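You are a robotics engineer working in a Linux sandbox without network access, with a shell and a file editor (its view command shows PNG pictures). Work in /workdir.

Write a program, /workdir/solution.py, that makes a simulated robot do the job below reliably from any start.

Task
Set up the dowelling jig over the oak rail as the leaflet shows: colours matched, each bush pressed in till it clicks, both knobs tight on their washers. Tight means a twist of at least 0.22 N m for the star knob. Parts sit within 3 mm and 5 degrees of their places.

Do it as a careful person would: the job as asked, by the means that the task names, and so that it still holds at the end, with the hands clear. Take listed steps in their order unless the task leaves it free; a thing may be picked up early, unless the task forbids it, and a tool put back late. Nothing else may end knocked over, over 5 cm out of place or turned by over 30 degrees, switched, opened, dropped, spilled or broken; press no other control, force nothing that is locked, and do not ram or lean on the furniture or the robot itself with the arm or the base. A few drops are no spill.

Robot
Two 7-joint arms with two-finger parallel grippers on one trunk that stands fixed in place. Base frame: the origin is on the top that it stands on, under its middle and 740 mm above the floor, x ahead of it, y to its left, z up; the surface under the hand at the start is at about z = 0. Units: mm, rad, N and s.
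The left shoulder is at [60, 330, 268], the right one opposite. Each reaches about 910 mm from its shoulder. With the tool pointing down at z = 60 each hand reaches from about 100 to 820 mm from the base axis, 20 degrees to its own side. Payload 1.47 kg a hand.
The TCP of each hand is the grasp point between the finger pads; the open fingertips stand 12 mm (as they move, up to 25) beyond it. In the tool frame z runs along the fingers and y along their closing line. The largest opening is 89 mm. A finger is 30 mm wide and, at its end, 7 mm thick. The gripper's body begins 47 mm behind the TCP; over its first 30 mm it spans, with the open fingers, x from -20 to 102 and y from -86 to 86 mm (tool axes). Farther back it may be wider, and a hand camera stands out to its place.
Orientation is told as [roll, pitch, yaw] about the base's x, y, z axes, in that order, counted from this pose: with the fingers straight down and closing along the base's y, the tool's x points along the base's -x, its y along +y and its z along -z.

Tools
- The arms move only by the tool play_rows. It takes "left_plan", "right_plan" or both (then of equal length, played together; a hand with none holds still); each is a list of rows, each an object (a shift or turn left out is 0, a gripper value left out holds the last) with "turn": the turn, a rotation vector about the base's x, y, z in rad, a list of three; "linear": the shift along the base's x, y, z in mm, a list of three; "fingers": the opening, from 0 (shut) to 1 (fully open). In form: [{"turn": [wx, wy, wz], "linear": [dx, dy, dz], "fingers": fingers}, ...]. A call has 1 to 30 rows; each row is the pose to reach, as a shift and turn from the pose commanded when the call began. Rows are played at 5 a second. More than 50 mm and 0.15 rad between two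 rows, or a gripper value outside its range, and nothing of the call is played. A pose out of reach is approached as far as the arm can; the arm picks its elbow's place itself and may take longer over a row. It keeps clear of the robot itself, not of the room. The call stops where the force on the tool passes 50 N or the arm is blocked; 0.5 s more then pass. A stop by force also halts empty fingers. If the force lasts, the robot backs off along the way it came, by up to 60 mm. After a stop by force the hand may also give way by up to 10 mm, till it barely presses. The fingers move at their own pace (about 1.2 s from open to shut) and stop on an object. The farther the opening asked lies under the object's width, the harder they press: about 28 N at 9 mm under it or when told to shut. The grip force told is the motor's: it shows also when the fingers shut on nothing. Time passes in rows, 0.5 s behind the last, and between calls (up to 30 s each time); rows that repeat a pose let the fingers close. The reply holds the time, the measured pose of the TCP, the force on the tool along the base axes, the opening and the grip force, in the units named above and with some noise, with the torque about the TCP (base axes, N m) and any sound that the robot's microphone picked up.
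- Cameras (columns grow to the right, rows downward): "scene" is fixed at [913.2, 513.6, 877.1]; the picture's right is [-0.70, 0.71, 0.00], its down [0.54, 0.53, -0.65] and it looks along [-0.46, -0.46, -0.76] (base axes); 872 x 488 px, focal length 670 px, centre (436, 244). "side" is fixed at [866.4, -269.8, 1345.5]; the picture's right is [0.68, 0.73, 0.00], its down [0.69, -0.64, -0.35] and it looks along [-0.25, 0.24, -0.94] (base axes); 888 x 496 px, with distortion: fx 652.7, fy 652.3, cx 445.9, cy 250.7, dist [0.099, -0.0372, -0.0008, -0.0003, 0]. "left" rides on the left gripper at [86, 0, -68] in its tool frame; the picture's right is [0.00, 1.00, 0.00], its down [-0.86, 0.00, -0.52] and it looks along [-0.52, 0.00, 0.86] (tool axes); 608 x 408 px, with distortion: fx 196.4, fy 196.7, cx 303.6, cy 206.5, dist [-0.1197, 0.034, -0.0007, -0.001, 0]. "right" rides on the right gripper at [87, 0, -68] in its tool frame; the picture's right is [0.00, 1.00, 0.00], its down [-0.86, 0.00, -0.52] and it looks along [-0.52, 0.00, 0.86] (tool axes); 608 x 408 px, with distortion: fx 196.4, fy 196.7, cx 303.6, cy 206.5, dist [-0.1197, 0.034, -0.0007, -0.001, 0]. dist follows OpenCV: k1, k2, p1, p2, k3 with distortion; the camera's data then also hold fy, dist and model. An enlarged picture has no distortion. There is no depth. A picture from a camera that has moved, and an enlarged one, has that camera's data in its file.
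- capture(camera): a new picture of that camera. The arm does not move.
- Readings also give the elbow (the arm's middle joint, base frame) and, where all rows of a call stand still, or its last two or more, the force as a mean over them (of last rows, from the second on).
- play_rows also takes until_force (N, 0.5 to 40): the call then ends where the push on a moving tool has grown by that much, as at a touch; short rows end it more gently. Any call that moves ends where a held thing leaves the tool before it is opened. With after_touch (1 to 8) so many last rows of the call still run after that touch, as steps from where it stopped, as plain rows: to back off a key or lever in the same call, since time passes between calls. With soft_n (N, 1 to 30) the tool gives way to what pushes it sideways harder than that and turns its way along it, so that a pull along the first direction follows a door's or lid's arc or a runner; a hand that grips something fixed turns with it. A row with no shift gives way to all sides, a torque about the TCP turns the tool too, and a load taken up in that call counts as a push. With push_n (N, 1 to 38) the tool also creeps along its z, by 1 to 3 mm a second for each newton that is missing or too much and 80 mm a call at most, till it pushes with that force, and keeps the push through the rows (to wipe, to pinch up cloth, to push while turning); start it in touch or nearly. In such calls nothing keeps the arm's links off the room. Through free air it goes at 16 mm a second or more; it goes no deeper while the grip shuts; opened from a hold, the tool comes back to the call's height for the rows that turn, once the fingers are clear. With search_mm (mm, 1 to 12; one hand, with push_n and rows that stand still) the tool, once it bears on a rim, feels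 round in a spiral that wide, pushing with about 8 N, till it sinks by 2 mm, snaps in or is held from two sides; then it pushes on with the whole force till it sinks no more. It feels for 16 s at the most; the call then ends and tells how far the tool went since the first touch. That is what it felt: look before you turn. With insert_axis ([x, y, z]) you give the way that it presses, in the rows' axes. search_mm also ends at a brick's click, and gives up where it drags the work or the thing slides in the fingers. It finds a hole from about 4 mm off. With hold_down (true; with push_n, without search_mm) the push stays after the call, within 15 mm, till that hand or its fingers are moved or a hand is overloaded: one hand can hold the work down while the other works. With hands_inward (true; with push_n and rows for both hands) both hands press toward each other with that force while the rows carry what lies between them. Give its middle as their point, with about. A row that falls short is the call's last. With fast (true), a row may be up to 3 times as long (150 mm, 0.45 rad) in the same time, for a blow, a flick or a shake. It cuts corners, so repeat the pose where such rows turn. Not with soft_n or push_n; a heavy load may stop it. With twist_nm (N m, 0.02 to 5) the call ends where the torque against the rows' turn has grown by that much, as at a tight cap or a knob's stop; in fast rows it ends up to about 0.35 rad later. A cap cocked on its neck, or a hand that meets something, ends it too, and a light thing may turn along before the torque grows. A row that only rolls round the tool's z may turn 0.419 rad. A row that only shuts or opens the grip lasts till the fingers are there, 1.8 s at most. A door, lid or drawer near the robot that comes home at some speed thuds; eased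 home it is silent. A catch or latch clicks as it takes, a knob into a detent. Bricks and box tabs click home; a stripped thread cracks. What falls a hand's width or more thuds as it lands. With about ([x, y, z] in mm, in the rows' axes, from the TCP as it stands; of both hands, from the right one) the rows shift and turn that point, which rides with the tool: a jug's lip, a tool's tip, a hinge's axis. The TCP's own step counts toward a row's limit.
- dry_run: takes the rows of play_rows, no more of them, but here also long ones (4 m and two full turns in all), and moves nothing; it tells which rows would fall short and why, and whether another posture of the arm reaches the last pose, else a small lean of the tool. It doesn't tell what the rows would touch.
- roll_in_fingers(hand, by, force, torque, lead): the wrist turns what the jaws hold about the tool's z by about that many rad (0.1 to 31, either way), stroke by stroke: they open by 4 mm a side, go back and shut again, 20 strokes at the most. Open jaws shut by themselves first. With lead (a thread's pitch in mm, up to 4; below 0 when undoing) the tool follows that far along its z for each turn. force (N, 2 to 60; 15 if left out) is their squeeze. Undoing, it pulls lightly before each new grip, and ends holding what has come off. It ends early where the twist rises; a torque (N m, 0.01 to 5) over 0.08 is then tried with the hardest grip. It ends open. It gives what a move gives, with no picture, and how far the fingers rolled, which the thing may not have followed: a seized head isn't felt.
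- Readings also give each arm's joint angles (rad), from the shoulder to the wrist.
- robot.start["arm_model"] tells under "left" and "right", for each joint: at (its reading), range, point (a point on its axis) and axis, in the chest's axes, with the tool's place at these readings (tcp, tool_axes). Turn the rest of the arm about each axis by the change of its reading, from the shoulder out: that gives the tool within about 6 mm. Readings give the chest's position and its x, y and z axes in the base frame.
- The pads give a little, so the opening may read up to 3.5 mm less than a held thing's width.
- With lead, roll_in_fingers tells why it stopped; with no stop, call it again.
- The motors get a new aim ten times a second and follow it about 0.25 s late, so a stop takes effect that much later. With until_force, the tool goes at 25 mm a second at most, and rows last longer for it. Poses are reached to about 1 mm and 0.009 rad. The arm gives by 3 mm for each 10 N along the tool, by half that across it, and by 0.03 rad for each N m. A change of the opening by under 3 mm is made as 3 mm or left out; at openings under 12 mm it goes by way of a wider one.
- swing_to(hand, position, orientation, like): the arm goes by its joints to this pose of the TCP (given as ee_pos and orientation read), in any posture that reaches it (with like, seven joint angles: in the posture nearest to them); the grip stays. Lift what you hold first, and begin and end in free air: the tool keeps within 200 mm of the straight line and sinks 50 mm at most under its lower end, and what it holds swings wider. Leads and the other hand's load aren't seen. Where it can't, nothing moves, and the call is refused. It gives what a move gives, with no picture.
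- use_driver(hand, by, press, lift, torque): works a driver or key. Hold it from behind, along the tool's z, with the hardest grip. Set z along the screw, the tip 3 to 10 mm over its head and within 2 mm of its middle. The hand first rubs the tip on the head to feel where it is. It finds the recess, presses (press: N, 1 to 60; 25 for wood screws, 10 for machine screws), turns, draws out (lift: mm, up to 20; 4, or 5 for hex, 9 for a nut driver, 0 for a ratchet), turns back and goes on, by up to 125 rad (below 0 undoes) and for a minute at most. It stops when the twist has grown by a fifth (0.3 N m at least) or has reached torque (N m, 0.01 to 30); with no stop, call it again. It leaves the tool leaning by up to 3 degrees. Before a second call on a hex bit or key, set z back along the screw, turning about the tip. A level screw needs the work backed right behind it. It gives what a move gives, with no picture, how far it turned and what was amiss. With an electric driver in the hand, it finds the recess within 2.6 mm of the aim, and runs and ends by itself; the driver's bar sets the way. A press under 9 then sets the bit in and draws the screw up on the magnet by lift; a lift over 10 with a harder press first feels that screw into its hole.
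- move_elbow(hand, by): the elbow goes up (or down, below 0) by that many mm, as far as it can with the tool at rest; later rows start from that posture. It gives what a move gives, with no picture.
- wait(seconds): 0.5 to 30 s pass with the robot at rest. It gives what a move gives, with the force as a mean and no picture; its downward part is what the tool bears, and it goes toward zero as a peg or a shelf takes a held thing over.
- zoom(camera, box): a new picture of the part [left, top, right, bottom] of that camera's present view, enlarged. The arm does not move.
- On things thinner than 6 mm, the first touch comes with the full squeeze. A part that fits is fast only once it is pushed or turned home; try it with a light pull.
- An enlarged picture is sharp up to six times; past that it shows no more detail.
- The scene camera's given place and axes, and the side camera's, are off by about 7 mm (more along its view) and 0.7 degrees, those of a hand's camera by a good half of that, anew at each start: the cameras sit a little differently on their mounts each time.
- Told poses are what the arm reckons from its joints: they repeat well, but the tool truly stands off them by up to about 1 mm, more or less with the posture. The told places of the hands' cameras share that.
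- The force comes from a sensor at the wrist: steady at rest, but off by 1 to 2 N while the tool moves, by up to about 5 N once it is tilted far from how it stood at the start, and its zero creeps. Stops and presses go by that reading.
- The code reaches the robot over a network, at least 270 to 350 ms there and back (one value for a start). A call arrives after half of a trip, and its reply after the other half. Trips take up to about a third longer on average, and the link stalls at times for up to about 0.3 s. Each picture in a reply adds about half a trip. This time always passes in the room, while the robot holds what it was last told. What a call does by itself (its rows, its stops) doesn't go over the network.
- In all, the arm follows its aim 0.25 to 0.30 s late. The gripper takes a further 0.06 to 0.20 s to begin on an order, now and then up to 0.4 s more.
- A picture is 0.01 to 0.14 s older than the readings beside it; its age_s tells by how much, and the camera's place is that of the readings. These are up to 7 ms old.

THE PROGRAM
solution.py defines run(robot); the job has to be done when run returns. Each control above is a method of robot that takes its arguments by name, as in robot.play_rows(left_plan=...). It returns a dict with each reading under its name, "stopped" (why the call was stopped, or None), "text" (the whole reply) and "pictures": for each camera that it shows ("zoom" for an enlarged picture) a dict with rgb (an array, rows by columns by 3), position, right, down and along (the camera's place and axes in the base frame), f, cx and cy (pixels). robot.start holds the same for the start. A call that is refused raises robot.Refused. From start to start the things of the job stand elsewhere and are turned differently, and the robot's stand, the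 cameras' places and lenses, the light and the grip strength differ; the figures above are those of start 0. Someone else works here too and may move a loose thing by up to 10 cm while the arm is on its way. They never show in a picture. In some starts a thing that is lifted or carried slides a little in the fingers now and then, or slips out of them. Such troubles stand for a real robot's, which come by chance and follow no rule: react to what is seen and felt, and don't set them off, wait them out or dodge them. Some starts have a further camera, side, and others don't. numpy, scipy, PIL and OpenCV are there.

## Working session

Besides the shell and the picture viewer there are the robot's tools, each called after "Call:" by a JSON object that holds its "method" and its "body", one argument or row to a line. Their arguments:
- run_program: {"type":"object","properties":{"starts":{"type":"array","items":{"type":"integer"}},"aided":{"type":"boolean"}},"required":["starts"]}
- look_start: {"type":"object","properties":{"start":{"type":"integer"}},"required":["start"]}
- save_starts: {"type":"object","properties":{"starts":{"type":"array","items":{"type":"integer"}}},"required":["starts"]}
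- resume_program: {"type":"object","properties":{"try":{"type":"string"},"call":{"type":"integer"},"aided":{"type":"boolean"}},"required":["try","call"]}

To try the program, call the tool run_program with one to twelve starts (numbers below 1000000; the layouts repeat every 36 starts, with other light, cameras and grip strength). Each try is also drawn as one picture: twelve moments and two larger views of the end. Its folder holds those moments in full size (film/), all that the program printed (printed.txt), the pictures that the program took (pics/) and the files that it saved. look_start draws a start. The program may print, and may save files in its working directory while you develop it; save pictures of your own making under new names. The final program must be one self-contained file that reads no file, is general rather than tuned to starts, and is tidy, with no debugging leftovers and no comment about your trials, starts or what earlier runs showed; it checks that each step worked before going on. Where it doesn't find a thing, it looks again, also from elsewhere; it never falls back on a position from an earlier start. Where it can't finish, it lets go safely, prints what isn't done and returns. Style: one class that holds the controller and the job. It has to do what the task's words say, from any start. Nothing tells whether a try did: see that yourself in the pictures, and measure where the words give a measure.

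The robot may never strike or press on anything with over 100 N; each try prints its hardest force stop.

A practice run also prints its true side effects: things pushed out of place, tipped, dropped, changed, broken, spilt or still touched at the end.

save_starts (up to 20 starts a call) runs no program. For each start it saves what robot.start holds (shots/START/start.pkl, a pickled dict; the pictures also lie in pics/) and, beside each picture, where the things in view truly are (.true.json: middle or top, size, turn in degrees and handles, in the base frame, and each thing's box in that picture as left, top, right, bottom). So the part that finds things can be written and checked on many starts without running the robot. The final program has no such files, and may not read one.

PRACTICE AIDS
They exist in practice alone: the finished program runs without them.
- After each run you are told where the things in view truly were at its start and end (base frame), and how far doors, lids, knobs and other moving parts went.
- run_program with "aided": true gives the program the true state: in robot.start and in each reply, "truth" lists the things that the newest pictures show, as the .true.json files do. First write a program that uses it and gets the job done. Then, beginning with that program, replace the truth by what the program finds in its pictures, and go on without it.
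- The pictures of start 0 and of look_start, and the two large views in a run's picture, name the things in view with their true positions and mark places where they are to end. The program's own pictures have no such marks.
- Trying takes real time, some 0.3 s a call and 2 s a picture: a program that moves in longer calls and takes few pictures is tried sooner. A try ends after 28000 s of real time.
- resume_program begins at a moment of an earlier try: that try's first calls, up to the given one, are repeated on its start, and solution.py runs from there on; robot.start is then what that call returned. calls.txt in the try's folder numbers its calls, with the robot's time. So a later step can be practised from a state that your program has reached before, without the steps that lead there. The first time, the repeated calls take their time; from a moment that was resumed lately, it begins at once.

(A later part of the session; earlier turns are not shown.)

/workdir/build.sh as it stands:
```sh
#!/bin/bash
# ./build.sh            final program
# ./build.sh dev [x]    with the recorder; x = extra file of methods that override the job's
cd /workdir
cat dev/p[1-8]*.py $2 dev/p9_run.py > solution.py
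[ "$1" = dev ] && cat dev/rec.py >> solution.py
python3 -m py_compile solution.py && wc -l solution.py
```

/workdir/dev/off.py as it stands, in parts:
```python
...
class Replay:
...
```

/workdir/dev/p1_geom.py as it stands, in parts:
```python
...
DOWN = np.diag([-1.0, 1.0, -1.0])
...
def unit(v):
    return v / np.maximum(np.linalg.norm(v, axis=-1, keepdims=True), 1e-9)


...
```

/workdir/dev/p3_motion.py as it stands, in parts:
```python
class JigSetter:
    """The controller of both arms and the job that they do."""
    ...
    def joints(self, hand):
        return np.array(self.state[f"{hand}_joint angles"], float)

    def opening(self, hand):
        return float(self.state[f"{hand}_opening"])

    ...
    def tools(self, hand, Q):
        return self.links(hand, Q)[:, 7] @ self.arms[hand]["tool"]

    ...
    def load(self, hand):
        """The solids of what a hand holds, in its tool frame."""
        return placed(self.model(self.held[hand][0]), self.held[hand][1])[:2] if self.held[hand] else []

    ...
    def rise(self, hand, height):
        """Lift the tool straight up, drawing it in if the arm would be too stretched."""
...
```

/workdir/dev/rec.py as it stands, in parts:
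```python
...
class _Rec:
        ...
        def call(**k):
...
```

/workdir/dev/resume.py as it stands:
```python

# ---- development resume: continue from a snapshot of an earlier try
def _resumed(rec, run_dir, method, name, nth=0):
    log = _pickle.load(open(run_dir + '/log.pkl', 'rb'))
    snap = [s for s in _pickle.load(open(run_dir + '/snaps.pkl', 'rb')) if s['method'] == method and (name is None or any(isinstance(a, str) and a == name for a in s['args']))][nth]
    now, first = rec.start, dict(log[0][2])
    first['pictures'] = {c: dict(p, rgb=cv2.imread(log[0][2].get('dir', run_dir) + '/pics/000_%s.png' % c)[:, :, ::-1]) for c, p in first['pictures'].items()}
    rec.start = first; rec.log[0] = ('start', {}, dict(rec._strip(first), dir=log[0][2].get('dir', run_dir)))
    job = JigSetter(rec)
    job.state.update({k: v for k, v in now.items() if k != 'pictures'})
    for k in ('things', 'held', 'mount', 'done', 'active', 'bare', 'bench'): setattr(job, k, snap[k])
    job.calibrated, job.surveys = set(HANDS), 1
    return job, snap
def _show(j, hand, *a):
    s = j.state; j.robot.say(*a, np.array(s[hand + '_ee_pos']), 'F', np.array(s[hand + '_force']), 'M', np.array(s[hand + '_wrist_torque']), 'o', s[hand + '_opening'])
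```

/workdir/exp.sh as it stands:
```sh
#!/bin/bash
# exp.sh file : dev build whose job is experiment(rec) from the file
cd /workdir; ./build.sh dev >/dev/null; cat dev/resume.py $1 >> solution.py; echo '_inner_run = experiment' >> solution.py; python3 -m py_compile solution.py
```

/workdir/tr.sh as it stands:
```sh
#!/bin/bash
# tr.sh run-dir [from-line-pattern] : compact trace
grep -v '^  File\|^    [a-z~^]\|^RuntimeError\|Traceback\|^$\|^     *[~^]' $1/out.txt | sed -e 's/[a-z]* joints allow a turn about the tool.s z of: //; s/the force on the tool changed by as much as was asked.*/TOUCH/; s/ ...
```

Call:
{"method": "run_program", "body": {
  "starts": [10,21,4,17,23,0],
  "aided": true
}}

```text
start 10: the program ran to its end; ended at 318 s after 180 calls; force stops 0; side effects: dj yellow is still touched; picture: runs/016_start10/film.png
truly, at the start (base frame, mm): grey jig bed middle [263.0, 176.0, 33.0], turned 11.0 degrees; oak rail middle [260.0, 429.0, 21.0], turned -95.0 degrees; guide bar middle [338.0, 453.0, 23.0], turned -95.0 degrees; thick washer middle [302.0, -126.0, 20.0], turned -92.0 degrees; thick washer middle [299.0, -216.0, 20.0], turned -92.0 degrees; red drill bush middle [194.0, -192.0, 12.0], turned -35.0 degrees; yellow drill bush middle [249.0, -311.0, 12.0], turned -45.0 degrees; blue drill bush middle [312.0, -169.0, 21.0], turned 167.0 degrees; star knob middle [361.0, -91.0, 24.0], turned -28.0 degrees; star knob middle [376.0, -201.0, 24.0], turned -130.0 degrees; dowelling jig leaflet middle [566.0, 140.0, 133.0], turned -86.0 degrees; bush board middle [304.0, -172.0, 11.0], turned -92.0 degrees; guide bar board middle [303.0, 456.0, 9.0], turned -95.0 degrees
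truly, at the end (base frame, mm): grey jig bed middle [263.0, 177.0, 33.0], turned 11.0 degrees; oak rail middle [263.0, 176.0, 24.0], turned -169.0 degrees; guide bar middle [263.0, 176.0, 42.0], turned 11.0 degrees; thick washer middle [302.0, -126.0, 20.0], turned -92.0 degrees; thick washer middle [299.0, -216.0, 20.0], turned -92.0 degrees; red drill bush middle [214.0, 167.0, 49.0], turned -94.0 degrees; yellow drill bush middle [416.0, -489.0, 324.0], turned -56.0 degrees; blue drill bush middle [312.0, -169.0, 21.0], turned 167.0 degrees; star knob middle [361.0, -91.0, 24.0], turned -28.0 degrees; star knob middle [376.0, -201.0, 24.0], turned -130.0 degrees; guide bar board middle [303.0, 456.0, 9.0], turned -95.0 degrees; orange work shirt middle [73.0, 780.0, 11.0], its own corners (two of the hem, then the upper outer ends) [[231.0, 825.0, 9.0], [231.0, 733.0, 10.0], [128.0, 680.0, 10.0], [128.0, 881.0, 10.0]], the middle of its top edge [256.0, 780.0, 2.0], 29% lying open
Setback: the right arm can't swing there (it found no way there; nothing moved).
Setback: the right arm can't swing there (it found no way there; nothing moved).
Setback: the right arm can't swing there (it found no way there; nothing moved).
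Setback: the right arm can't swing there (it found no way there; nothing moved).
Setback: the right arm can't swing there (it found no way there; nothing moved).
Setback: the right arm can't swing there (it found no way there; nothing moved).
Setback: the right arm can't swing there (it found no way there; nothing moved).
Setback: the right arm can't swing there (it found no way there; nothing moved).
Not done: the yellow isn't fixed in its place; the blue isn't fixed in its place; the washer 1 isn't fixed in its place; the washer 2 isn't fixed in its place; the knob 1 isn't fixed in its place; the knob 2 isn't fixed in its place.

start 21: the program ran to its end; ended at 293 s after 176 calls; force stops 0; side effects: dj yellow is still touched; picture: runs/016_start21/film.png
truly, at the start (base frame, mm): grey jig bed middle [274.0, 181.0, 33.0], turned 3.0 degrees; oak rail middle [250.0, 379.0, 21.0], turned -94.0 degrees; guide bar middle [327.0, 404.0, 23.0], turned -94.0 degrees; thick washer middle [299.0, -121.0, 20.0], turned -97.0 degrees; thick washer middle [288.0, -210.0, 20.0], turned -97.0 degrees; red drill bush middle [286.0, -267.0, 12.0], turned 27.0 degrees; yellow drill bush middle [187.0, -191.0, 12.0], turned 79.0 degrees; blue drill bush middle [195.0, -106.0, 12.0], turned -101.0 degrees; star knob middle [388.0, -136.0, 24.0], turned -36.0 degrees; star knob middle [349.0, -218.0, 24.0], turned -97.0 degrees; dowelling jig leaflet middle [552.0, 75.0, 133.0], turned -96.0 degrees; bush board middle [297.0, -166.0, 11.0], turned -97.0 degrees; guide bar board middle [292.0, 407.0, 9.0], turned -94.0 degrees
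truly, at the end (base frame, mm): grey jig bed middle [274.0, 181.0, 33.0], turned 3.0 degrees; oak rail middle [274.0, 181.0, 24.0], turned -177.0 degrees; guide bar middle [275.0, 181.0, 42.0], turned 3.0 degrees; thick washer middle [299.0, -121.0, 20.0], turned -97.0 degrees; thick washer middle [288.0, -210.0, 20.0], turned -97.0 degrees; red drill bush middle [225.0, 179.0, 49.0], turned -67.0 degrees; yellow drill bush middle [327.0, -376.0, 328.0], turned 30.0 degrees; blue drill bush middle [195.0, -106.0, 12.0], turned -101.0 degrees; star knob middle [388.0, -136.0, 24.0], turned -36.0 degrees; star knob middle [349.0, -218.0, 24.0], turned -97.0 degrees; bush board middle [297.0, -166.0, 11.0], turned -97.0 degrees; guide bar board middle [292.0, 407.0, 9.0], turned -94.0 degrees; orange work shirt middle [73.0, 780.0, 11.0], its own corners (two of the hem, then the upper outer ends) [[230.0, 826.0, 9.0], [230.0, 734.0, 10.0], [128.0, 680.0, 10.0], [128.0, 881.0, 10.0]], the middle of its top edge [256.0, 780.0, 2.0], 29% lying open
Setback: the right arm can't swing there (it found no way there; nothing moved).
Setback: the right arm can't swing there (it found no way there; nothing moved).
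Setback: the right arm can't swing there (it found no way there; nothing moved).
Setback: the right arm can't swing there (it found no way there; nothing moved).
Setback: the right arm can't swing there (it found no way there; nothing moved).
Setback: the right arm can't swing there (it found no way there; nothing moved).
Setback: the right arm can't swing there (it found no way there; nothing moved).
Setback: the right arm can't swing there (it found no way there; nothing moved).
Not done: the yellow isn't fixed in its place; the blue isn't fixed in its place; the washer 1 isn't fixed in its place; the washer 2 isn't fixed in its place; the knob 1 isn't fixed in its place; the knob 2 isn't fixed in its place.

start 4: the program ran to its end; ended at 795 s after 389 calls; force stops 0; side effects: dj knob0 is still touched; picture: runs/016_start4/film.png
truly, at the start (base frame, mm): grey jig bed middle [261.0, -99.0, 33.0], turned -179.0 degrees; oak rail middle [247.0, 316.0, 21.0], turned -98.0 degrees; guide bar middle [369.0, 299.0, 12.0], turned -98.0 degrees; thick washer middle [297.0, -225.0, 20.0], turned -90.0 degrees; thick washer middle [297.0, -315.0, 20.0], turned -90.0 degrees; red drill bush middle [297.0, -363.0, 21.0], turned -14.0 degrees; yellow drill bush middle [195.0, -326.0, 12.0], turned -169.0 degrees; blue drill bush middle [283.0, -274.0, 21.0], turned 73.0 degrees; star knob middle [358.0, -391.0, 18.0], turned -46.0 degrees; star knob middle [379.0, -293.0, 24.0], turned -155.0 degrees; dowelling jig leaflet middle [556.0, -66.0, 133.0], turned -82.0 degrees; bush board middle [300.0, -270.0, 11.0], turned -90.0 degrees
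truly, at the end (base frame, mm): grey jig bed middle [261.0, -99.0, 33.0], turned -179.0 degrees; oak rail middle [261.0, -99.0, 24.0], turned -179.0 degrees; guide bar middle [261.0, -99.0, 45.0], turned -179.0 degrees; thick washer middle [379.0, -96.0, 57.0], turned -66.0 degrees; thick washer middle [142.0, -102.0, 50.0], turned -95.0 degrees; red drill bush middle [311.0, -98.0, 53.0], turned 7.0 degrees; yellow drill bush middle [261.0, -99.0, 51.0], turned 115.0 degrees; blue drill bush middle [211.0, -100.0, 50.0], turned 71.0 degrees; star knob middle [358.0, -390.0, 332.0], turned -46.0 degrees; star knob middle [143.0, -101.0, 68.0], turned -96.0 degrees; bush board middle [300.0, -270.0, 11.0], turned -90.0 degrees; orange work shirt middle [73.0, 680.0, 11.0], its own corners (two of the hem, then the upper outer ends) [[231.0, 725.0, 9.0], [231.0, 633.0, 10.0], [128.0, 580.0, 10.0], [128.0, 781.0, 10.0]], the middle of its top edge [256.0, 680.0, 2.0], 29% lying open; guide bar board middle [290.0, 341.0, 9.0], turned -98.0 degrees
Setback: the right arm can't swing there (it found no way there; nothing moved).
Setback: the right arm can't swing there (it found no way there; nothing moved).
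Setback: the right arm can't swing there (it found no way there; nothing moved).
Setback: the right arm can't swing there (it found no way there; nothing moved).
Setback: the right arm can't swing there (it found no way there; nothing moved).
Setback: the right arm can't swing there (it found no way there; nothing moved).
Setback: the right arm can't swing there (it found no way there; nothing moved).
Setback: the right arm can't swing there (it found no way there; nothing moved).
Not done: the knob 2 isn't fixed in its place.

start 17: the program ran to its end; ended at 589 s after 343 calls; force stops 0; side effects: none; picture: runs/016_start17/film.png
truly, at the start (base frame, mm): grey jig bed middle [392.0, -277.0, 33.0], turned 45.0 degrees; oak rail middle [230.0, -96.0, 21.0], turned -13.0 degrees; guide bar middle [330.0, 9.0, 6.0], turned 131.0 degrees; thick washer middle [581.0, -373.0, 20.0], turned -45.0 degrees; thick washer middle [645.0, -437.0, 20.0], turned -45.0 degrees; red drill bush middle [540.0, -474.0, 12.0], turned 54.0 degrees; yellow drill bush middle [605.0, -408.0, 21.0], turned -54.0 degrees; blue drill bush middle [503.0, -439.0, 12.0], turned 127.0 degrees; star knob middle [624.0, -330.0, 24.0], turned -45.0 degrees; star knob middle [557.0, -565.0, 15.0], turned 99.0 degrees; dowelling jig leaflet middle [504.0, 43.0, 133.0], turned -45.0 degrees; bush board middle [615.0, -403.0, 11.0], turned -45.0 degrees; guide bar board middle [198.0, 0.0, 9.0], turned -45.0 degrees
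truly, at the end (base frame, mm): grey jig bed middle [392.0, -277.0, 33.0], turned 45.0 degrees; oak rail middle [392.0, -277.0, 24.0], turned -135.0 degrees; guide bar middle [330.0, 9.0, 6.0], turned 131.0 degrees; thick washer middle [581.0, -373.0, 20.0], turned -45.0 degrees; thick washer middle [645.0, -437.0, 20.0], turned -45.0 degrees; red drill bush middle [540.0, -474.0, 12.0], turned 54.0 degrees; yellow drill bush middle [605.0, -408.0, 21.0], turned -54.0 degrees; blue drill bush middle [503.0, -439.0, 12.0], turned 127.0 degrees; star knob middle [624.0, -330.0, 24.0], turned -45.0 degrees; star knob middle [557.0, -565.0, 15.0], turned 99.0 degrees
Setback: no grip on the bar is found.
Setback: no grip on the bar is found.
Setback: no grip on the bar is found.
Setback: no grip on the bar is found.
Setback: no grip on the bar is found.
Setback: no grip on the bar is found.
Setback: no grip on the bar is found.
Not done: the bar isn't fixed in its place; the red isn't fixed in its place; the yellow isn't fixed in its place; the blue isn't fixed in its place; the washer 1 isn't fixed in its place; the washer 2 isn't fixed in its place; the knob 1 isn't fixed in its place; the knob 2 isn't fixed in its place.

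start 23: the program ran to its end; ended at 1389 s after 652 calls; force stops 0; side effects: none; picture: runs/016_start23/film.png
truly, at the start (base frame, mm): grey jig bed middle [355.0, -245.0, 33.0], turned -127.0 degrees; oak rail middle [146.0, 37.0, 21.0], turned -46.0 degrees; guide bar middle [199.0, 74.0, 23.0], turned -41.0 degrees; thick washer middle [511.0, -303.0, 20.0], turned -45.0 degrees; thick washer middle [574.0, -366.0, 20.0], turned -45.0 degrees; red drill bush middle [570.0, -452.0, 12.0], turned -46.0 degrees; yellow drill bush middle [494.0, -425.0, 12.0], turned -7.0 degrees; blue drill bush middle [420.0, -354.0, 11.0], turned 23.0 degrees; star knob middle [554.0, -259.0, 24.0], turned -45.0 degrees; star knob middle [641.0, -341.0, 24.0], turned -54.0 degrees; dowelling jig leaflet middle [500.0, 59.0, 133.0], turned -45.0 degrees; bush board middle [545.0, -332.0, 11.0], turned -45.0 degrees; guide bar board middle [176.0, 48.0, 9.0], turned -41.0 degrees
truly, at the end (base frame, mm): grey jig bed middle [355.0, -245.0, 33.0], turned -127.0 degrees; oak rail middle [355.0, -244.0, 24.0], turned -127.0 degrees; guide bar middle [355.0, -245.0, 42.0], turned -127.0 degrees; thick washer middle [283.0, -339.0, 50.0], turned -18.0 degrees; thick washer middle [426.0, -151.0, 51.0], turned -178.0 degrees; red drill bush middle [385.0, -205.0, 49.0], turned -4.0 degrees; yellow drill bush middle [355.0, -245.0, 49.0], turned 121.0 degrees; blue drill bush middle [324.0, -285.0, 48.0], turned -89.0 degrees; star knob middle [425.0, -150.0, 69.0], turned 35.0 degrees; star knob middle [284.0, -339.0, 68.0], turned -31.0 degrees
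Setback: the rail isn't seen in the fingers.
Setback: the right arm stopped short (stopped (right hand): the held thing left the tool; the commanded pose is now the measured one).
Setback: the yellow has left the fingers.
The jig is set up.

start 0: the program ran to its end; ended at 1191 s after 532 calls; force stops 0; side effects: none; picture: runs/016_start0/film.png
truly, at the start (base frame, mm): grey jig bed middle [464.0, 61.0, 33.0], turned -56.0 degrees; oak rail middle [770.0, 45.0, 21.0], turned -166.0 degrees; guide bar middle [764.0, -73.0, 20.0], turned -3.0 degrees; thick washer middle [275.0, 3.0, 20.0], turned -180.0 degrees; thick washer middle [185.0, 3.0, 20.0], turned -180.0 degrees; red drill bush middle [230.0, 60.0, 23.0], turned -180.0 degrees; yellow drill bush middle [158.0, 97.0, 12.0], turned 77.0 degrees; blue drill bush middle [290.0, 60.0, 23.0], turned -180.0 degrees; star knob middle [267.0, -47.0, 24.0], turned -3.0 degrees; star knob middle [185.0, -58.0, 24.0], turned -180.0 degrees; dowelling jig leaflet middle [573.0, -273.0, 133.0], turned -178.0 degrees; bush board middle [230.0, 0.0, 11.0], turned -180.0 degrees
truly, at the end (base frame, mm): grey jig bed middle [464.0, 61.0, 33.0], turned -56.0 degrees; oak rail middle [464.0, 62.0, 24.0], turned -56.0 degrees; guide bar middle [464.0, 62.0, 42.0], turned -56.0 degrees; thick washer middle [398.0, 159.0, 51.0], turned 40.0 degrees; thick washer middle [530.0, -37.0, 51.0], turned 133.0 degrees; red drill bush middle [436.0, 103.0, 49.0], turned 154.0 degrees; yellow drill bush middle [464.0, 62.0, 48.0], turned 42.0 degrees; blue drill bush middle [492.0, 20.0, 48.0], turned 162.0 degrees; star knob middle [397.0, 159.0, 69.0], turned 46.0 degrees; star knob middle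 [530.0, -36.0, 68.0], turned 53.0 degrees
Setback: the blue has left the fingers.
The jig is set up.
```

```bash
cd /workdir; ./tr.sh runs/016_start10 'PLAN yellow' 200 | head -22; echo; ./tr.sh runs/016_start21 'PLAN yellow' 200 | head -14; echo; ./tr.sh runs/016_start23 . 170 | grep -v ' route\| glance bed s0.[6-9]\| held s0.[7-9]\| lower \| pick \| insert \|install'
```

```text
149 272s PLAN yellow right (array([ 488., -348., 16.]), 90) c6.0 [-10. 0. 22.9] 13 tilts 58 -30 cpu 1.4
151 278s route 2
156 286s glance yellow s0.89 d [-0.6 1.2 0.3] [ 21. -16. -4.] 
158 292s lower -0.6 F [ 0.3 -0.3 0. ]
161 296s held s0.54 [-10.5 -0.5 25.2] d [-1. -0.1 2.4] [-0. 51. -4.] o 25.5 Fz -0.3
161 296s pick yellow True
161 296s route 2
164 301s REFUSED swing_to it found no way there; nothing moved
164 301s !! travel the right arm can't swing there (it found no way there; nothing moved)
164 301s PRINT Setback: the right arm can't swing there (it found no way there; nothing moved).
166 306s back_off 
168 308s REFUSED swing_to it found no way there; nothing moved
168 308s !! travel the right arm can't swing there (it found no way there; nothing moved)
168 308s PRINT Setback: the right arm can't swing there (it found no way there; nothing moved).
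169 309s back_off 
170 309s REFUSED swing_to it found no way there; nothing moved
170 309s !! travel the right arm can't swing there (it found no way there; nothing moved)
170 309s PRINT Setback: the right arm can't swing there (it found no way there; nothing moved).
171 311s back_off 
172 311s REFUSED swing_to it found no way there; nothing moved
172 311s !! travel the right arm can't swing there (it found no way there; nothing moved)
172 311s PRINT Setback: the right arm can't swing there (it found no way there; nothing moved).

147 248s PLAN yellow right (array([ 484., -340., 18.]), 0) c5.6 [-3. 0. 20.3] 13 tilts 43 -45 cpu 4.7
149 257s route 2
153 264s glance yellow s0.94 d [-0.6 -1.9 0. ] [-1. -4. 1.] 
155 269s lower -0.3 F [0. 0.2 0.1]
158 273s held s0.79 [-3.2 0.4 21.5] d [-0.8 -0. 0.7] [ 0. 1. -0.] o 24.1 Fz -0.3
158 273s pick yellow True
158 273s route 3
160 278s REFUSED swing_to it found no way there; nothing moved
160 278s !! travel the right arm can't swing there (it found no way there; nothing moved)
160 278s PRINT Setback: the right arm can't swing there (it found no way there; nothing moved).
162 282s back_off 
164 284s REFUSED swing_to it found no way there; nothing moved
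164 284s !! travel the right arm can't swing there (it found no way there; nothing moved)
164 284s PRINT Setback: the right arm can't swing there (it found no way there; nothing moved).

0 0s back_off 
68 118s survey bed(356,-245,0 t0) leaflet(500,60,3 t0) board(546,-332,2 t0) rail(146,36,22 t4) bar(199,73,24 t0) tray(176,47,0 t0) red(570,-452,17 t1) washer 1(574,-366,1
68 118s PLAN rail right home c2.5 [ 0. 0. 20.1] 13 tilts 0 0 cpu 0.5
71 123s glance rail s0.98 d [ 1. 0.3 -1.7] [-2. 15. 4.] 
81 140s held s0.28 [ 0.8 -0.2 20.4] d [0. 0. 0.] [0. 0. 0.] o 39.6 Fz -0.3
81 140s PRINT Setback: the rail isn't seen in the fingers.
82 142s . play_rows [ 356.1 -243.5 114. ] F [ 0.4 0. -0.1] Tz 0.0 o 0.0 stopped in row 1 (right hand): the held thing left the tool; the commanded pose is now the measure
83 144s back_off 
126 223s survey bed(356,-244,1 t0) leaflet(500,60,4 t0) board(546,-332,2 t0) rail(356,-245,24 t2) bar(199,74,23 t0) tray(176,47,0 t0) washer 1(511,-302,19 t1) red(571,-45
126 223s PLAN bar right home c1.9 [ 0. 0. 19.4] 13 tilts -0 0 cpu 0.6
129 229s glance bar s0.91 d [-0.1 1.5 -0.3] [-6. -3. 1.] 
149 263s examine bar s0.88 [ 354.9 -244.4 41.3] t0 err[-0.1 0.6 -0.7] t0 rel [ 1. -0.2 -0.7]
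149 263s PLAN red right home c1.6 [ 0. 0. 21.5] 13 tilts -0 0 cpu 1.4
152 269s glance red s0.96 d [ 0.2 -0.7 -0.3] [-13. 1. -8.] 
165 296s . play_rows [ 385.9 -205.6 76.1] F [-0.3 0.4 0.7] Tz 0.0 o 26.0 stopped in row 2 (right hand): it sank and bears again, or is held from two sides; the commanded 
171 305s examine red s0.81 [ 385.4 -205.1 53.9] t1 err[ 0.3 -0.2 -1.6] t0 rel [ 0.5 0.4 -0.1]
174 309s glance red s0.85 d [-0. 0. 0.] [-6. 3. -0.] 
179 320s . play_rows [ 386.1 -204.7 84.3] F [-10.6 -2.4 28.6] Tz -0.02 o 0.0 heard: snap
181 324s press red True
185 330s examine red s0.80 [ 385.2 -204.4 52.9] t1 err[ 0.1 0.6 -1.6] t0 rel [-0.1 -0.1 -1.1]
185 330s PLAN yellow right home c3.7 [10. 0. 22.9] 13 tilts 26 -45 cpu 1.8
188 337s glance yellow s0.84 d [0.9 0.8 0.1] [-4. 5. 0.] 
194 351s . swing_to [ 415.3 -311.1 124.3] F [-0.4 0. -0.7] Tz 0.01 o 0.0 stopped (right hand): the held thing left the tool; the commanded pose is now the measured one
194 351s !! travel the right arm stopped short (stopped (right hand): the held thing left the tool; the commanded pose is now the measured one)
194 351s PRINT Setback: the right arm stopped short (stopped (right hand): the held thing left the tool; the commanded pose is now the measured one).
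196 355s back_off 
235 410s survey bed(356,-244,1 t0) leaflet(500,60,4 t0) board(546,-332,1 t0) tray(176,47,0 t0) washer 1(511,-302,20 t1) washer 2(575,-366,19 t1) knob 1(642,-341,30 t2) kn
235 410s PLAN yellow right (array([ 460., -576., 18.]), 0) c4.3 [-0. 0. 20.3] 13 tilts -30 60 cpu 3.3
238 423s glance yellow s0.86 d [-0.4 0.6 -1.4] [ 6. 11. 3.] 
242 433s . play_rows [ 395.2 -307.8 99.4] F [-0.3 0.4 0. ] Tz 0.0 o 0.0 stopped in row 9 (right hand): the held thing left the tool; the commanded pose is now the measure
242 433s PRINT Setback: the yellow has left the fingers.
244 437s back_off 
283 503s survey bed(356,-244,1 t0) leaflet(500,60,4 t0) board(546,-332,1 t0) tray(176,47,0 t0) washer 1(511,-302,20 t1) washer 2(575,-366,19 t4) knob 1(642,-341,30 t1) bl
283 503s PLAN yellow right (array([ 416., -520., 17.]), 105) c3.9 [-10. 0. 22.9] 13 tilts 46 -30 cpu 2.7
286 513s glance yellow s0.94 d [0.7 0.5 0.8] [-5. -8. -1.] 
291 522s held s0.66 [-10.3 0.5 24.1] d [-0.5 0.4 0.7] [ 6. -5. 36.] o 25.2 Fz -0.5
297 537s put_down right 
301 543s examine yellow s0.78 [ 422.9 -513.3 14.1] t64 err[0.1 0.3 0.7] t63 rel [176.6 213.4 -40.5]
301 543s PLAN yellow right home c3.4 [-0. 0. 22.9] 13 tilts 49 -15 cpu 1.2
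304 549s glance yellow s0.81 d [ 0.3 -0. -0.1] [ 3. -7. 1.] 
317 574s . play_rows [ 362.5 -243.7 77.5] F [0.1 0.9 0.7] Tz 0.02 o 24.0 stopped in row 2 (right hand): it sank and bears again, or is held from two sides; the commanded 
323 583s examine yellow s0.87 [ 355.9 -244.4 53.9] t2 err[-0.1 0.8 -1.6] t0 rel [ 0. 0. -0.1]
326 587s glance yellow s0.93 d [0.1 0.4 0.1] [ 1. 2. -2.] 
331 597s . play_rows [ 356.4 -243.5 84.3] F [-11.9 -1.1 29.9] Tz -0.05 o 0.0 heard: snap
333 602s press yellow True
337 607s examine yellow s0.86 [ 356. -244.3 52.6] t3 err[-0.1 0.9 -1.9] t0 rel [-0. 0. -1.4]
337 607s PLAN blue right home c3.3 [10. 0. 21.5] 13 tilts 23 -45 cpu 1.4
340 614s glance blue s0.79 d [ 0.4 1. -0.2] [ 4. -0. -1.] 
353 646s . play_rows [ 329.8 -295.2 75.6] F [0.5 0.4 0.4] Tz 0.01 o 24.0 stopped in row 2 (right hand): it sank and bears again, or is held from two sides; the commanded 
359 656s examine blue s0.84 [ 325.2 -284. 53.5] t1 err[ 0.2 0.1 -1.9] t0 rel [ 0. -1.6 -0.5]
362 660s glance blue s0.94 d [0.3 0.5 0.2] [3. 1. 1.] 
366 668s . play_rows [ 326.4 -283.1 84.3] F [-7.1 -1.9 18.2] Tz 0.0 o 0.0 heard: snap
368 673s press blue True
372 678s examine blue s0.83 [ 325.9 -283.8 52.8] t2 err[ 1. 0.3 -1.7] t0 rel [-0.6 -1.1 -1.2]
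372 678s PLAN washer 1 right home c2.0 [ 0. 0. 21.5] 13 tilts -1 0 cpu 5.1
375 687s glance washer 1 s0.88 d [ 0.2 -0.8 0.3] [4. 3. 1.] 
393 719s examine washer 1 s0.96 [ 284.9 -338.2 49.6] t0 err[-0.1 0.8 -1.4] t0 rel [-0.3 -1.1 -1.4]
393 719s PLAN washer 2 right home c1.6 [ 0. 0. 21.5] 13 tilts -0 0 cpu 4.6
396 728s glance washer 2 s0.92 d [0.1 1.1 0.3] [ -3. -12. 14.] 
409 753s . play_rows [ 423.7 -149. 73. ] F [-0.3 0.2 1.3] Tz -0.01 o 24.0 stopped in row 2 (right hand): it sank and bears again, or is held from two sides; the commanded
415 762s examine washer 2 s0.95 [ 425.7 -149.2 49.6] t2 err[ 0.7 -0.2 -1.4] t0 rel [ 0. 0.1 -1.4]
415 762s PLAN knob 1 right home c1.1 [ 0. 0. 16.9] 13 tilts -16 -15 cpu 0.5
418 768s glance knob 1 s0.91 d [-0.8 0.7 0.2] [0. 7. 4.] 
431 794s . play_rows [ 288.1 -338.6 98.9] F [0. 0.8 0.7] Tz 0.02 o 36.4 stopped in row 2 (right hand): it sank and bears again, or is held from two sides; the commanded p
437 804s examine knob 1 s0.87 [ 284.1 -338.8 82.1] t0 err[ 0.1 0.2 -2. ] t0 rel [ 1.3 -1.2 5.9]
440 808s glance knob 1 s0.89 d [-0.2 0.5 0.6] [-1. -0. -2.] 
499 1027s wind True [ 283.8 -339. 90.8] calls 5 [0.19, 0.29, 0.84] [0.0, -0.8, 0.7]
500 1030s tighten knob 1 
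504 1036s examine knob 1 s0.91 [ 284.2 -338.8 73.7] t1 err[ 0.1 0.3 -2.4] t0 rel [ 1.2 -1.2 -2.5]
504 1036s PLAN knob 2 right home c0.8 [ 0. 0. 16.9] 13 tilts -9 0 cpu 0.6
507 1043s glance knob 2 s0.79 d [-0.2 0.6 -0.2] [ 21. 0. -11.] 
525 1073s examine knob 2 s0.84 [ 425.8 -149.9 82. ] t1 err[ 0.9 0.1 -2.1] t0 rel [-0.6 0.3 5.8]
528 1078s glance knob 2 s0.86 d [0.2 0.5 0.6] [-0. 2. 1.] 
581 1271s wind False [ 425.4 -151.6 92.8] calls 11 [-0.11, 0.11, 0.12, 0.11, 0.12, 0.11, 0.17, 0.21, 0.15] [-0.1, 0.0, 0.8]
593 1291s wind False [ 425.1 -151. 93. ] calls 11 [-0.03, 0.14, 0.23, 0.22, 0.2, 0.18, 0.22, 0.21, 0.21] [0.0, 0.1, 0.9]
605 1308s wind False [ 425.3 -150.7 93.2] calls 11 [-0.08, 0.14, 0.11, 0.11, 0.22, 0.18, 0.2, 0.22, 0.21] [-0.1, 0.0, 0.8]
617 1326s wind False [ 425.5 -150.5 93.1] calls 11 [-0.13, 0.16, 0.12, 0.15, 0.16, 0.11, 0.11, 0.11, 0.09] [0.7, 0.3, 0.7]
628 1345s wind True [ 425.1 -150.6 92.9] calls 10 [0.11, 0.32, 0.31, 0.29, 0.31, 0.12, 0.15, 0.4] [-0.4, 0.7, 0.9]
629 1348s tighten knob 2 
633 1353s examine knob 2 s0.84 [ 425.9 -150.1 74.8] t1 err[ 0.9 0. -2.3] t0 rel [-0.5 0.5 -1.4]
637 1361s examine knob 1 s0.83 [ 284.1 -338.7 73.3] t2 err[ 0.1 0.1 -2.8] t0 rel [-0.6 -0.2 -2.9]
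640 1365s glance knob 1 s0.89 d [0.5 0.2 0.6] [4. 1. 3.] 
646 1376s wind True [ 285.7 -337.8 90.8] calls 4 [-0.33, 0.58] [-0.6, -0.3, 1.6]
647 1378s tighten knob 1 
651 1384s examine knob 1 s0.91 [ 284.2 -338.4 73.9] t0 err[ 0.1 0.6 -2.2] t0 rel [-0.8 -0.3 -2.3]
651 1384s back_off 
652 1389s PRINT The jig is set up.
652 1389s END cpu 92
```

```bash
cd /workdir; cat > /tmp/t5.py <<'E'
import pickle, numpy as np, sys
np.set_printoptions(precision=2,suppress=True,linewidth=220)
w=lambda a:(a+np.pi)%(2*np.pi)-np.pi
for d in sys.argv[1:]:
    log=pickle.load(open('runs/%s/log.pkl'%d,'rb')); out=[]; tot=0
    for i,(n,k,r) in enumerate(log):
        if n=='swing_to' and out: print(d,'total %.1f'%tot,' '.join(out)); out=[]; tot=0
        if 'twist_nm' in k:
            h='left' if 'left_plan' in k else 'right'; by=-k[h+'_plan'][-1]['turn'][2]
            t=by/2+w(log[i-1][2][h+'_orientation'][2]-r[h+'_orientation'][2]-by/2); tot+=t
            if r['stopped'] or abs(r[h+'_wrist_torque'][2])>0.07: out.append('[%.1f %s T%.2f o%.1f g%.0f]'%(tot,'S' if r['stopped'] else '',r[h+'_wrist_torque'][2],r[h+'_opening'],r[h+'_grasp_force']))
E
python3 /tmp/t5.py 016_start23 016_start0 016_start4 015_start15 015_start3; grep -h "wind\|examine knob\|examine washer" runs/016_start0/out.txt runs/016_start4/out.txt | cut -c1-200;  python3 - <<'E'
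import pickle, numpy as np
np.set_printoptions(precision=2,suppress=True,linewidth=220)
for d in ('016_start10','016_start21','016_start4'):
    log=pickle.load(open('/workdir/runs/%s/log.pkl'%d,'rb')); c=0
    for i,(n,k,r) in enumerate(log):
        if 'refused' in r:
            p=next(x[2] for x in log[i::-1] if 'time_s' in x[2]); h=k['hand']; c+=1
            if c<3: print(d,i,p[h+'_ee_pos'],np.array(p[h+'_orientation']),np.array(p[h+'_joint angles']),'\n   ->',np.array(k['position']),np.array(k['orientation']),np.array(k['like']),r['refused'])
E
```

```text
016_start23 total 41.5 [41.5 S T0.19 o36.4 g28]
016_start23 total 36.3 [18.9  T0.08 o36.4 g28] [22.0  T0.11 o36.4 g28] [25.2  T0.15 o36.4 g28] [28.3  T0.10 o36.4 g28] [31.4  T0.16 o36.4 g28] [34.4 S T-0.11 o36.4 g27] [34.6 S T-0.03 o38.4 g28] [34.9 S T-0.08 o36.4 g27] [35.5 S T-0.13 o40.8 g25] [36.3 S T0.11 o37.2 g22]
016_start23 total 0.0 [0.0 S T-0.33 o36.4 g28]
016_start0 total 41.1 [41.1 S T-0.03 o36.8 g28]
016_start0 total 36.9 [25.2  T0.09 o36.5 g28] [28.3  T0.08 o36.5 g28] [31.4  T0.10 o36.5 g28] [34.6  T0.17 o36.5 g28] [36.4 S T-0.16 o36.5 g28] [36.7 S T-0.06 o38.9 g28] [36.9 S T-0.26 o36.5 g26]
016_start0 total 0.0 [0.0 S T-0.05 o36.5 g28]
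016_start4 total 41.2 [41.2 S T-0.02 o36.9 g28]
015_start15 total 55.5 [22.0  T0.08 o36.4 g27] [31.4  T0.09 o36.0 g27] [37.7  T0.16 o36.0 g28] [40.8  T0.09 o36.0 g28] [55.5 S T-0.02 o36.4 g28]
015_start15 total 26.1 [22.0  T0.13 o36.4 g28] [26.1 S T-0.10 o22.0 g28]
015_start3 total 13.6 [12.6  T0.10 o36.4 g28] [13.6 S T-0.04 o7.6 g28]
290 536s  examine washer 1 s0.88 [531.4 -37.2  50.5] t1 err[ 1.4 -1.2 -0.5] t0 rel [ 0.4 -0.7 -0.5]
311 577s  examine washer 2 s0.91 [399.7 158.1  50.2] t0 err[ 1.7  0.1 -0.8] t0 rel [ 1.1 -0.  -0.8]
332 613s  examine knob 1 s0.88 [531.7 -37.   83. ] t0 err[ 1.7 -1.  -1.1] t0 rel [1.2 0.2 6.8]
395 841s  wind True [532.4 -36.3  93. ] calls 6 [-0.03, 0.04, 0.28, 0.51] [0.6, -0.5, 0.3]
400 849s  examine knob 1 s0.79 [531.4 -37.2  74.4] t0 err[ 1.4 -1.3 -1.7] t0 rel [ 1.2 -0.1 -1.8]
422 892s  examine knob 2 s0.88 [398.7 158.4  82.7] t0 err[ 1.7 -0.6 -1.4] t0 rel [-1.  -0.7  6.5]
482 1106s  wind False [399.2 158.3  92.7] calls 11 [-0.16, 0.15, 0.13, 0.11, 0.18, 0.25, 0.27, 0.24, 0.24] [1.9, 0.2, -0.2]
494 1125s  wind False [398.1 158.5  93.3] calls 11 [-0.06, 0.17, 0.29, 0.31, 0.29, 0.3, 0.24, 0.26, 0.25] [1.3, 0.1, 0.1]
505 1141s  wind True [398.7 157.8  93.4] calls 10 [-0.26, 0.23, 0.2, 0.27, 0.28, 0.22, 0.21, 0.34] [0.1, -1.9, 1.5]
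510 1150s  examine knob 2 s0.76 [398.9 158.6  75.4] t0 err[ 1.9 -0.3 -1.7] t0 rel [-1.  -0.4 -0.8]
514 1158s  examine knob 1 s0.84 [531.4 -36.7  75. ] t2 err[ 1.4 -0.9 -1.1] t0 rel [-1.  -1.  -1.2]
525 1176s  wind True [530.5 -36.5  92. ] calls 6 [-0.05, 0.15, 0.3, 0.83] [1.5, -0.4, 0.4]
530 1184s  examine knob 1 s0.87 [531.5 -36.7  74.8] t0 err[ 1.4 -0.8 -1.3] t0 rel [-0.9 -1.1 -1.4]
248 433s  examine washer 1 s0.81 [ 141.9 -101.5   51.3] t7 err[-1.1  0.5  0.3] t0 rel [ 1.1 -1.1  0.3]
270 474s  examine washer 2 s0.93 [379.1 -96.3  50.8] t4 err[ 0.1 -0.3 -0.2] t0 rel [-0.5 -0.1 -0.2]
293 519s  examine knob 1 s0.77 [ 142.9 -101.5   83. ] t2 err[-0.2 -0.7 -1.1] t0 rel [ 0.6 -1.3  6.8]
355 745s  wind True [ 143.7 -102.1   92. ] calls 5 [-0.02, 0.05, 0.45] [-0.6, -0.4, 0.1]
361 756s  examine knob 1 s0.78 [ 143.  -101.8   74.1] t1 err[-0.1 -1.  -1.9] t0 rel [ 0.5 -1.  -2.1]
016_start10 164 [404.0, -489.0, 119.5] [ 0.52  0.4  -1.89] [-0.52  0.14 -0.46  2.53 -1.88 -0.7  -0.07] 
   -> [ 558.1  -639.29  116.85] [ 0.61 -0.03 -2.75] [-0.28  0.35 -0.23  2.09 -0.95  0.4  -0.05] it found no way there; nothing moved
016_start10 168 [403.9, -488.8, 345.1] [ 0.52  0.4  -1.89] [-0.47 -0.17 -0.33  1.98 -2.56 -1.07  0.97] 
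   -> [ 407.22 -747.17  566.23] [ 1.28  0.78 -2.88] [-0.71 -0.4  -0.16  2.08 -1.28  0.25  0.49] it found no way there; nothing moved
016_start21 160 [319.2, -358.1, 88.1] [-0.05  0.8   1.96] [ 0.83  0.28 -0.    2.74  2.05 -0.85 -0.11] 
   -> [ 644.93 -279.55  466.32] [-1.27  0.2   1.86] [ 0.07 -0.2   0.12  2.06  1.6   0.05 -0.24] it found no way there; nothing moved
016_start21 164 [318.8, -357.2, 345.4] [-0.05  0.8   1.95] [ 0.73 -0.34 -0.06  2.33  2.34 -1.44 -1.06] 
   -> [ 561.16 -455.84  527.45] [-1.21  0.87  1.79] [-0.11 -0.48 -0.03  2.26  1.17  0.07 -0.53] it found no way there; nothing moved
016_start4 373 [344.5, -404.6, 99.7] [ 0.01  0.83 -2.36] [-0.78  0.32 -0.31  2.65 -1.96 -0.99  0.18] 
   -> [ 379.51 -114.48  163.85] [-0.   -0.84  1.59] [-0.56  0.32  0.59  2.31 -2.18 -0.85 -2.34] it found no way there; nothing moved
016_start4 377 [344.3, -404.3, 345.1] [ 0.01  0.83 -2.36] [-0.68 -0.24 -0.24  2.24 -2.35 -1.34  1.18] 
   -> [ 402.17 -734.3   524.87] [ 1.1   0.96 -2.99] [-0.81 -0.43 -0.12  2.21 -1.17  0.12  0.59] it found no way there; nothing moved
```

```bash
cd /workdir; python3 - <<'E'
import pickle, numpy as np, glob
np.set_printoptions(precision=2,suppress=True,linewidth=220)
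for d in sorted(glob.glob('/workdir/runs/01[3-6]*')):
    try: log=pickle.load(open(d+'/log.pkl','rb'))
    except Exception: continue
    c=0
    for i,(n,k,r) in enumerate(log):
        if n=='swing_to':
            p=next(x[2] for x in log[i-1::-1] if 'time_s' in x[2]); h=k['hand']; q=np.array(p[h+'_joint angles'])
            if (q[5]<0 or k['like'][5]<0) and c<2:
                c+='refused' in r
                print(d[-11:],i,h[0],'o%.0f'%p[h+'_opening'],np.array(p[h+'_ee_pos']).round(),q,'->',np.array(k['position']).round(),np.array(k['like']),'REF' if 'refused' in r else np.abs(np.array(r[h+'_joint angles'])-k['like']).max().round(2))
E
```

```text
016_start10 153 r o40 [ 346. -718.  289.] [-0.86 -0.38 -0.16  2.59 -1.01  0.12  0.48] -> [ 334. -573.   90.] [-0.98  0.02 -0.23  2.74 -1.62 -0.44  0.12] 0.08
016_start10 154 r o40 [ 335. -572.   90.] [-0.91  0.02 -0.3   2.75 -1.59 -0.44  0.1 ] -> [ 292. -444.   55.] [-1.01  0.22 -0.3   2.82 -1.9  -0.72 -0.07] 0.05
016_start10 155 r o40 [ 293. -444.   56.] [-0.96  0.22 -0.35  2.83 -1.89 -0.73 -0.09] -> [ 240. -325.   97.] [-1.11  0.43 -0.3   2.89 -2.22 -1.   -0.24] 0.02
016_start10 162 r o26 [ 239. -324.   97.] [-1.09  0.47 -0.34  2.88 -2.21 -1.03 -0.28] -> [ 298. -416.   67.] [-0.8   0.31 -0.4   2.71 -2.05 -0.87 -0.17] 0.01
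016_start10 163 r o26 [ 297. -416.   67.] [-0.8   0.31 -0.41  2.71 -2.05 -0.87 -0.18] -> [ 404. -489.  120.] [-0.52  0.14 -0.47  2.53 -1.88 -0.71 -0.07] 0.01
016_start10 164 r o26 [ 404. -489.  120.] [-0.52  0.14 -0.46  2.53 -1.88 -0.7  -0.07] -> [ 558. -639.  117.] [-0.28  0.35 -0.23  2.09 -0.95  0.4  -0.05] REF
016_start10 168 r o24 [ 404. -489.  345.] [-0.47 -0.17 -0.33  1.98 -2.56 -1.07  0.97] -> [ 407. -747.  566.] [-0.71 -0.4  -0.16  2.08 -1.28  0.25  0.49] REF
016_start21 151 r o38 [ 557. -294.  338.] [ 0.08 -0.41  0.05  2.52  0.89  0.15 -0.14] -> [378. -69. 159.] [ 0.92 -0.13  0.18  2.67  1.62 -0.38 -0.14] 0.04
016_start21 152 r o38 [377. -69. 158.] [ 0.89 -0.13  0.21  2.68  1.62 -0.38 -0.14] -> [ 169. -185.  100.] [ 1.77  0.14  0.3   2.83  2.35 -0.91 -0.14] 0.13
016_start21 159 r o24 [ 168. -187.  100.] [ 1.69  0.14  0.39  2.84  2.35 -0.92 -0.12] -> [ 319. -357.   88.] [ 0.81  0.28  0.02  2.74  2.05 -0.86 -0.1 ] 0.02
016_start21 160 r o24 [ 319. -358.   88.] [ 0.83  0.28 -0.    2.74  2.05 -0.85 -0.11] -> [ 645. -280.  466.] [ 0.07 -0.2   0.12  2.06  1.6   0.05 -0.24] REF
016_start21 164 r o24 [ 319. -357.  345.] [ 0.73 -0.34 -0.06  2.33  2.34 -1.44 -1.06] -> [ 561. -456.  527.] [-0.11 -0.48 -0.03  2.26  1.17  0.07 -0.53] REF
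/016_start4 366 r o53 [ 335. -770.  247.] [-0.87 -0.17 -0.14  2.42 -0.98  0.3   0.11] -> [ 344. -405.  100.] [-0.77  0.29 -0.3   2.65 -1.98 -0.96  0.23] 0.02
/016_start4 373 r o42 [ 344. -405.  100.] [-0.78  0.32 -0.31  2.65 -1.96 -0.99  0.18] -> [ 380. -114.  164.] [-0.56  0.32  0.59  2.31 -2.18 -0.85 -2.34] REF
/016_start4 377 r o42 [ 344. -404.  345.] [-0.68 -0.24 -0.24  2.24 -2.35 -1.34  1.18] -> [ 402. -734.  525.] [-0.81 -0.43 -0.12  2.21 -1.17  0.12  0.59] REF
```

```bash
cd /workdir; cat > /tmp/t6.py <<'E'
exec(open('/workdir/dev/off.py').read())
rows=[]
for d in sorted(glob.glob('runs/016*')):
    j=JigSetter(Replay(d)); log=j.robot.log; seen=set()
    for i,(n,k,r) in enumerate(log):
        if n=='swing_to':
            p=next(x[2] for x in log[i-1::-1] if 'time_s' in x[2]); h=k['hand']; q=np.array(p[h+'_joint angles'])
            load=p[h+'_grasp_force']>10 and p[h+'_opening']>3
            Q=np.linspace(q,k['like'],30); T=j.tools(h,Q); g=T[:,2,:3]; P=T[:,:3,3]
            a0=np.degrees(np.arccos(np.clip(g@g[0],-1,1))); a1=np.degrees(np.arccos(np.clip(g@g[-1],-1,1)))
            stray=np.linalg.norm(np.cross(P-P[0],unit(P[-1]-P[0])),axis=1).max(); sink=min(P[0,2],P[-1,2])-P[:,2].min()
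            key=tuple(np.round(k['like'],2))
            if load and ('refused' in r or a0.max()>20) and key not in seen:
                seen.add(key)
                print(d[-7:],i,h[0],'REF' if 'refused' in r else 'ok ','dg %.0f max %.0f detour %.0f'%(a0[-1],a0.max(),(a0+a1).max()-a0[-1]),'tilt %.0f..%.0f'%tuple(np.degrees(np.arccos(-g[:,2]))[[0,-1]]),'gy %.2f'%np.abs(g[:,1]).max(),'stray %.0f sink %.0f'%(stray,sink),P[0].round(),P[-1].round(),'dt %.1f'%(r.get('time_s',0)-p['time_s']))
E
python3 /tmp/t6.py
```

```text
start10 162 r ok  dg 24 max 24 detour 0 tilt 60..40 gy 0.19 stray 12 sink 1 [ 239. -324.   97.] [ 298. -416.   67.] dt 3.3
start10 163 r ok  dg 20 max 20 detour 0 tilt 40..37 gy 0.45 stray 12 sink 0 [ 297. -416.   67.] [ 404. -489.  120.] dt 1.4
start10 164 r REF dg 25 max 25 detour 1 tilt 37..35 gy 0.60 stray 12 sink 7 [ 404. -489.  119.] [ 558. -639.  117.] dt -300.6
start10 168 r REF dg 42 max 45 detour 12 tilt 37..78 gy 0.82 stray 107 sink 0 [ 404. -488.  345.] [ 407. -747.  566.] dt -307.8
start10 170 r REF dg 42 max 45 detour 12 tilt 37..78 gy 0.82 stray 107 sink 0 [ 404. -488.  345.] [ 407. -747.  566.] dt -309.3
start10 180 r REF dg 38 max 38 detour 10 tilt 37..62 gy 0.55 stray 36 sink 0 [ 404. -488.  345.] [ 638. -476.  366.] dt -317.0
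start21 160 r REF dg 68 max 68 detour 10 tilt 46..73 gy 0.94 stray 123 sink 6 [ 319. -358.   88.] [ 645. -280.  466.] dt -278.1
start21 164 r REF dg 43 max 47 detour 7 tilt 46..77 gy 0.66 stray 43 sink 0 [ 319. -357.  345.] [ 561. -456.  527.] dt -284.5
start21 176 r REF dg 56 max 56 detour 0 tilt 46..64 gy 0.84 stray 52 sink 3 [ 319. -357.  345.] [ 578. -116.  380.] dt -292.6
start23 194 r ok  dg 70 max 70 detour 24 tilt 26..44 gy 0.55 stray 23 sink 0 [ 477. -441.  101.] [ 360. -257.  150.] dt 4.1
start23 292 r ok  dg 75 max 75 detour 20 tilt 45..30 gy 0.52 stray 24 sink 21 [ 407. -314.  100.] [ 434. -509.  103.] dt 4.5
start23 310 r ok  dg 62 max 63 detour 22 tilt 49..13 gy 0.49 stray 35 sink 0 [ 408. -522.   99.] [ 365. -243.  152.] dt 4.7
start23 346 r ok  dg 67 max 67 detour 24 tilt 23..44 gy 0.53 stray 10 sink 0 [ 414. -375.   99.] [ 329. -294.  148.] dt 4.8
_start4 373 r REF dg 96 max 96 detour 31 tilt 48..48 gy 0.74 stray 30 sink 0 [ 344. -405.  100.] [ 380. -114.  164.] dt -778.4
_start4 377 r REF dg 38 max 42 detour 7 tilt 48..75 gy 0.56 stray 105 sink 0 [ 344. -405.  345.] [ 402. -734.  525.] dt -785.5
_start4 379 r REF dg 38 max 42 detour 7 tilt 48..75 gy 0.56 stray 105 sink 0 [ 345. -405.  345.] [ 402. -734.  524.] dt -787.0
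_start4 389 r REF dg 16 max 22 detour 28 tilt 48..56 gy 0.25 stray 113 sink 0 [ 344. -405.  345.] [ 511. -720.  318.] dt -794.2
```

```bash
cd /workdir; cat > dev/x2.py <<'E'
def experiment(rec):
    j, snap = _resumed(rec, '/workdir/runs/016_start10', 'back_off', None, 1)
    h = 'right'
    def probe(q, like=True):
        T = j.tools(h, np.array([q]))[0]
        k = dict(like=list(map(float, q))) if like else {}
        try:
            j.call('swing_to', hand=h, position=T[:3, 3].tolist(), orientation=Rotation.from_matrix(T[:3, :3] @ DOWN).as_euler('xyz').tolist(), **k); r = 'ok %.2f' % np.abs(j.joints(h) - q).max()
        except rec.Refused as e: r = 'REF ' + str(e)[:30]
        print('P', np.array(q), T[:3, 3].round(), 'g', T[2, :3], r, 'o', j.opening(h), file=_out)
        return r[0] == 'o'
    def walk(goal, n):
        if probe(goal): return
        for q in np.linspace(j.joints(h), goal, n + 1)[1:]: probe(q)
    q0 = j.joints(h); goal = np.array([-0.28, 0.35, -0.23, 2.09, -0.95, 0.4, -0.05])
    probe(q0)
    walk(goal, 6)
    walk(q0, 4)
    j.rise(h, 345)
    q1 = j.joints(h)
    walk(q1 + np.array([0, 0, 0, 0, 0, 0, -3.1]), 6)
    walk(q1, 4)
    walk(j.rest[h], 8)
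E
./exp.sh dev/x2.py
```

```text
(no output)
```

Call:
{"method": "resume_program", "body": {
  "try": "runs/016_start10",
  "call": 163,
  "aided": true
}}

```text
start 10: the program ran to its end; ended at 354 s after 35 calls; force stops 0; side effects: dj yellow is still touched; picture: runs/017_start10/film.png
truly, at the start (base frame, mm): grey jig bed middle [263.0, 176.0, 33.0], turned 11.0 degrees; oak rail middle [260.0, 429.0, 21.0], turned -95.0 degrees; guide bar middle [338.0, 453.0, 23.0], turned -95.0 degrees; thick washer middle [302.0, -126.0, 20.0], turned -92.0 degrees; thick washer middle [299.0, -216.0, 20.0], turned -92.0 degrees; red drill bush middle [194.0, -192.0, 12.0], turned -35.0 degrees; yellow drill bush middle [249.0, -311.0, 12.0], turned -45.0 degrees; blue drill bush middle [312.0, -169.0, 21.0], turned 167.0 degrees; star knob middle [361.0, -91.0, 24.0], turned -28.0 degrees; star knob middle [376.0, -201.0, 24.0], turned -130.0 degrees; dowelling jig leaflet middle [566.0, 140.0, 133.0], turned -86.0 degrees; bush board middle [304.0, -172.0, 11.0], turned -92.0 degrees; guide bar board middle [303.0, 456.0, 9.0], turned -95.0 degrees
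truly, at the end (base frame, mm): grey jig bed middle [263.0, 177.0, 33.0], turned 11.0 degrees; oak rail middle [263.0, 176.0, 24.0], turned -169.0 degrees; guide bar middle [263.0, 176.0, 42.0], turned 11.0 degrees; thick washer middle [302.0, -126.0, 20.0], turned -92.0 degrees; thick washer middle [299.0, -216.0, 20.0], turned -92.0 degrees; red drill bush middle [214.0, 167.0, 49.0], turned -94.0 degrees; yellow drill bush middle [227.0, -563.0, 347.0], turned -157.0 degrees; blue drill bush middle [312.0, -169.0, 21.0], turned 167.0 degrees; star knob middle [361.0, -91.0, 24.0], turned -28.0 degrees; star knob middle [376.0, -201.0, 24.0], turned -130.0 degrees; guide bar board middle [303.0, 456.0, 9.0], turned -95.0 degrees; orange work shirt middle [73.0, 780.0, 11.0], its own corners (two of the hem, then the upper outer ends) [[231.0, 825.0, 9.0], [231.0, 733.0, 10.0], [128.0, 680.0, 10.0], [128.0, 881.0, 10.0]], the middle of its top edge [256.0, 780.0, 2.0], 29% lying open
```

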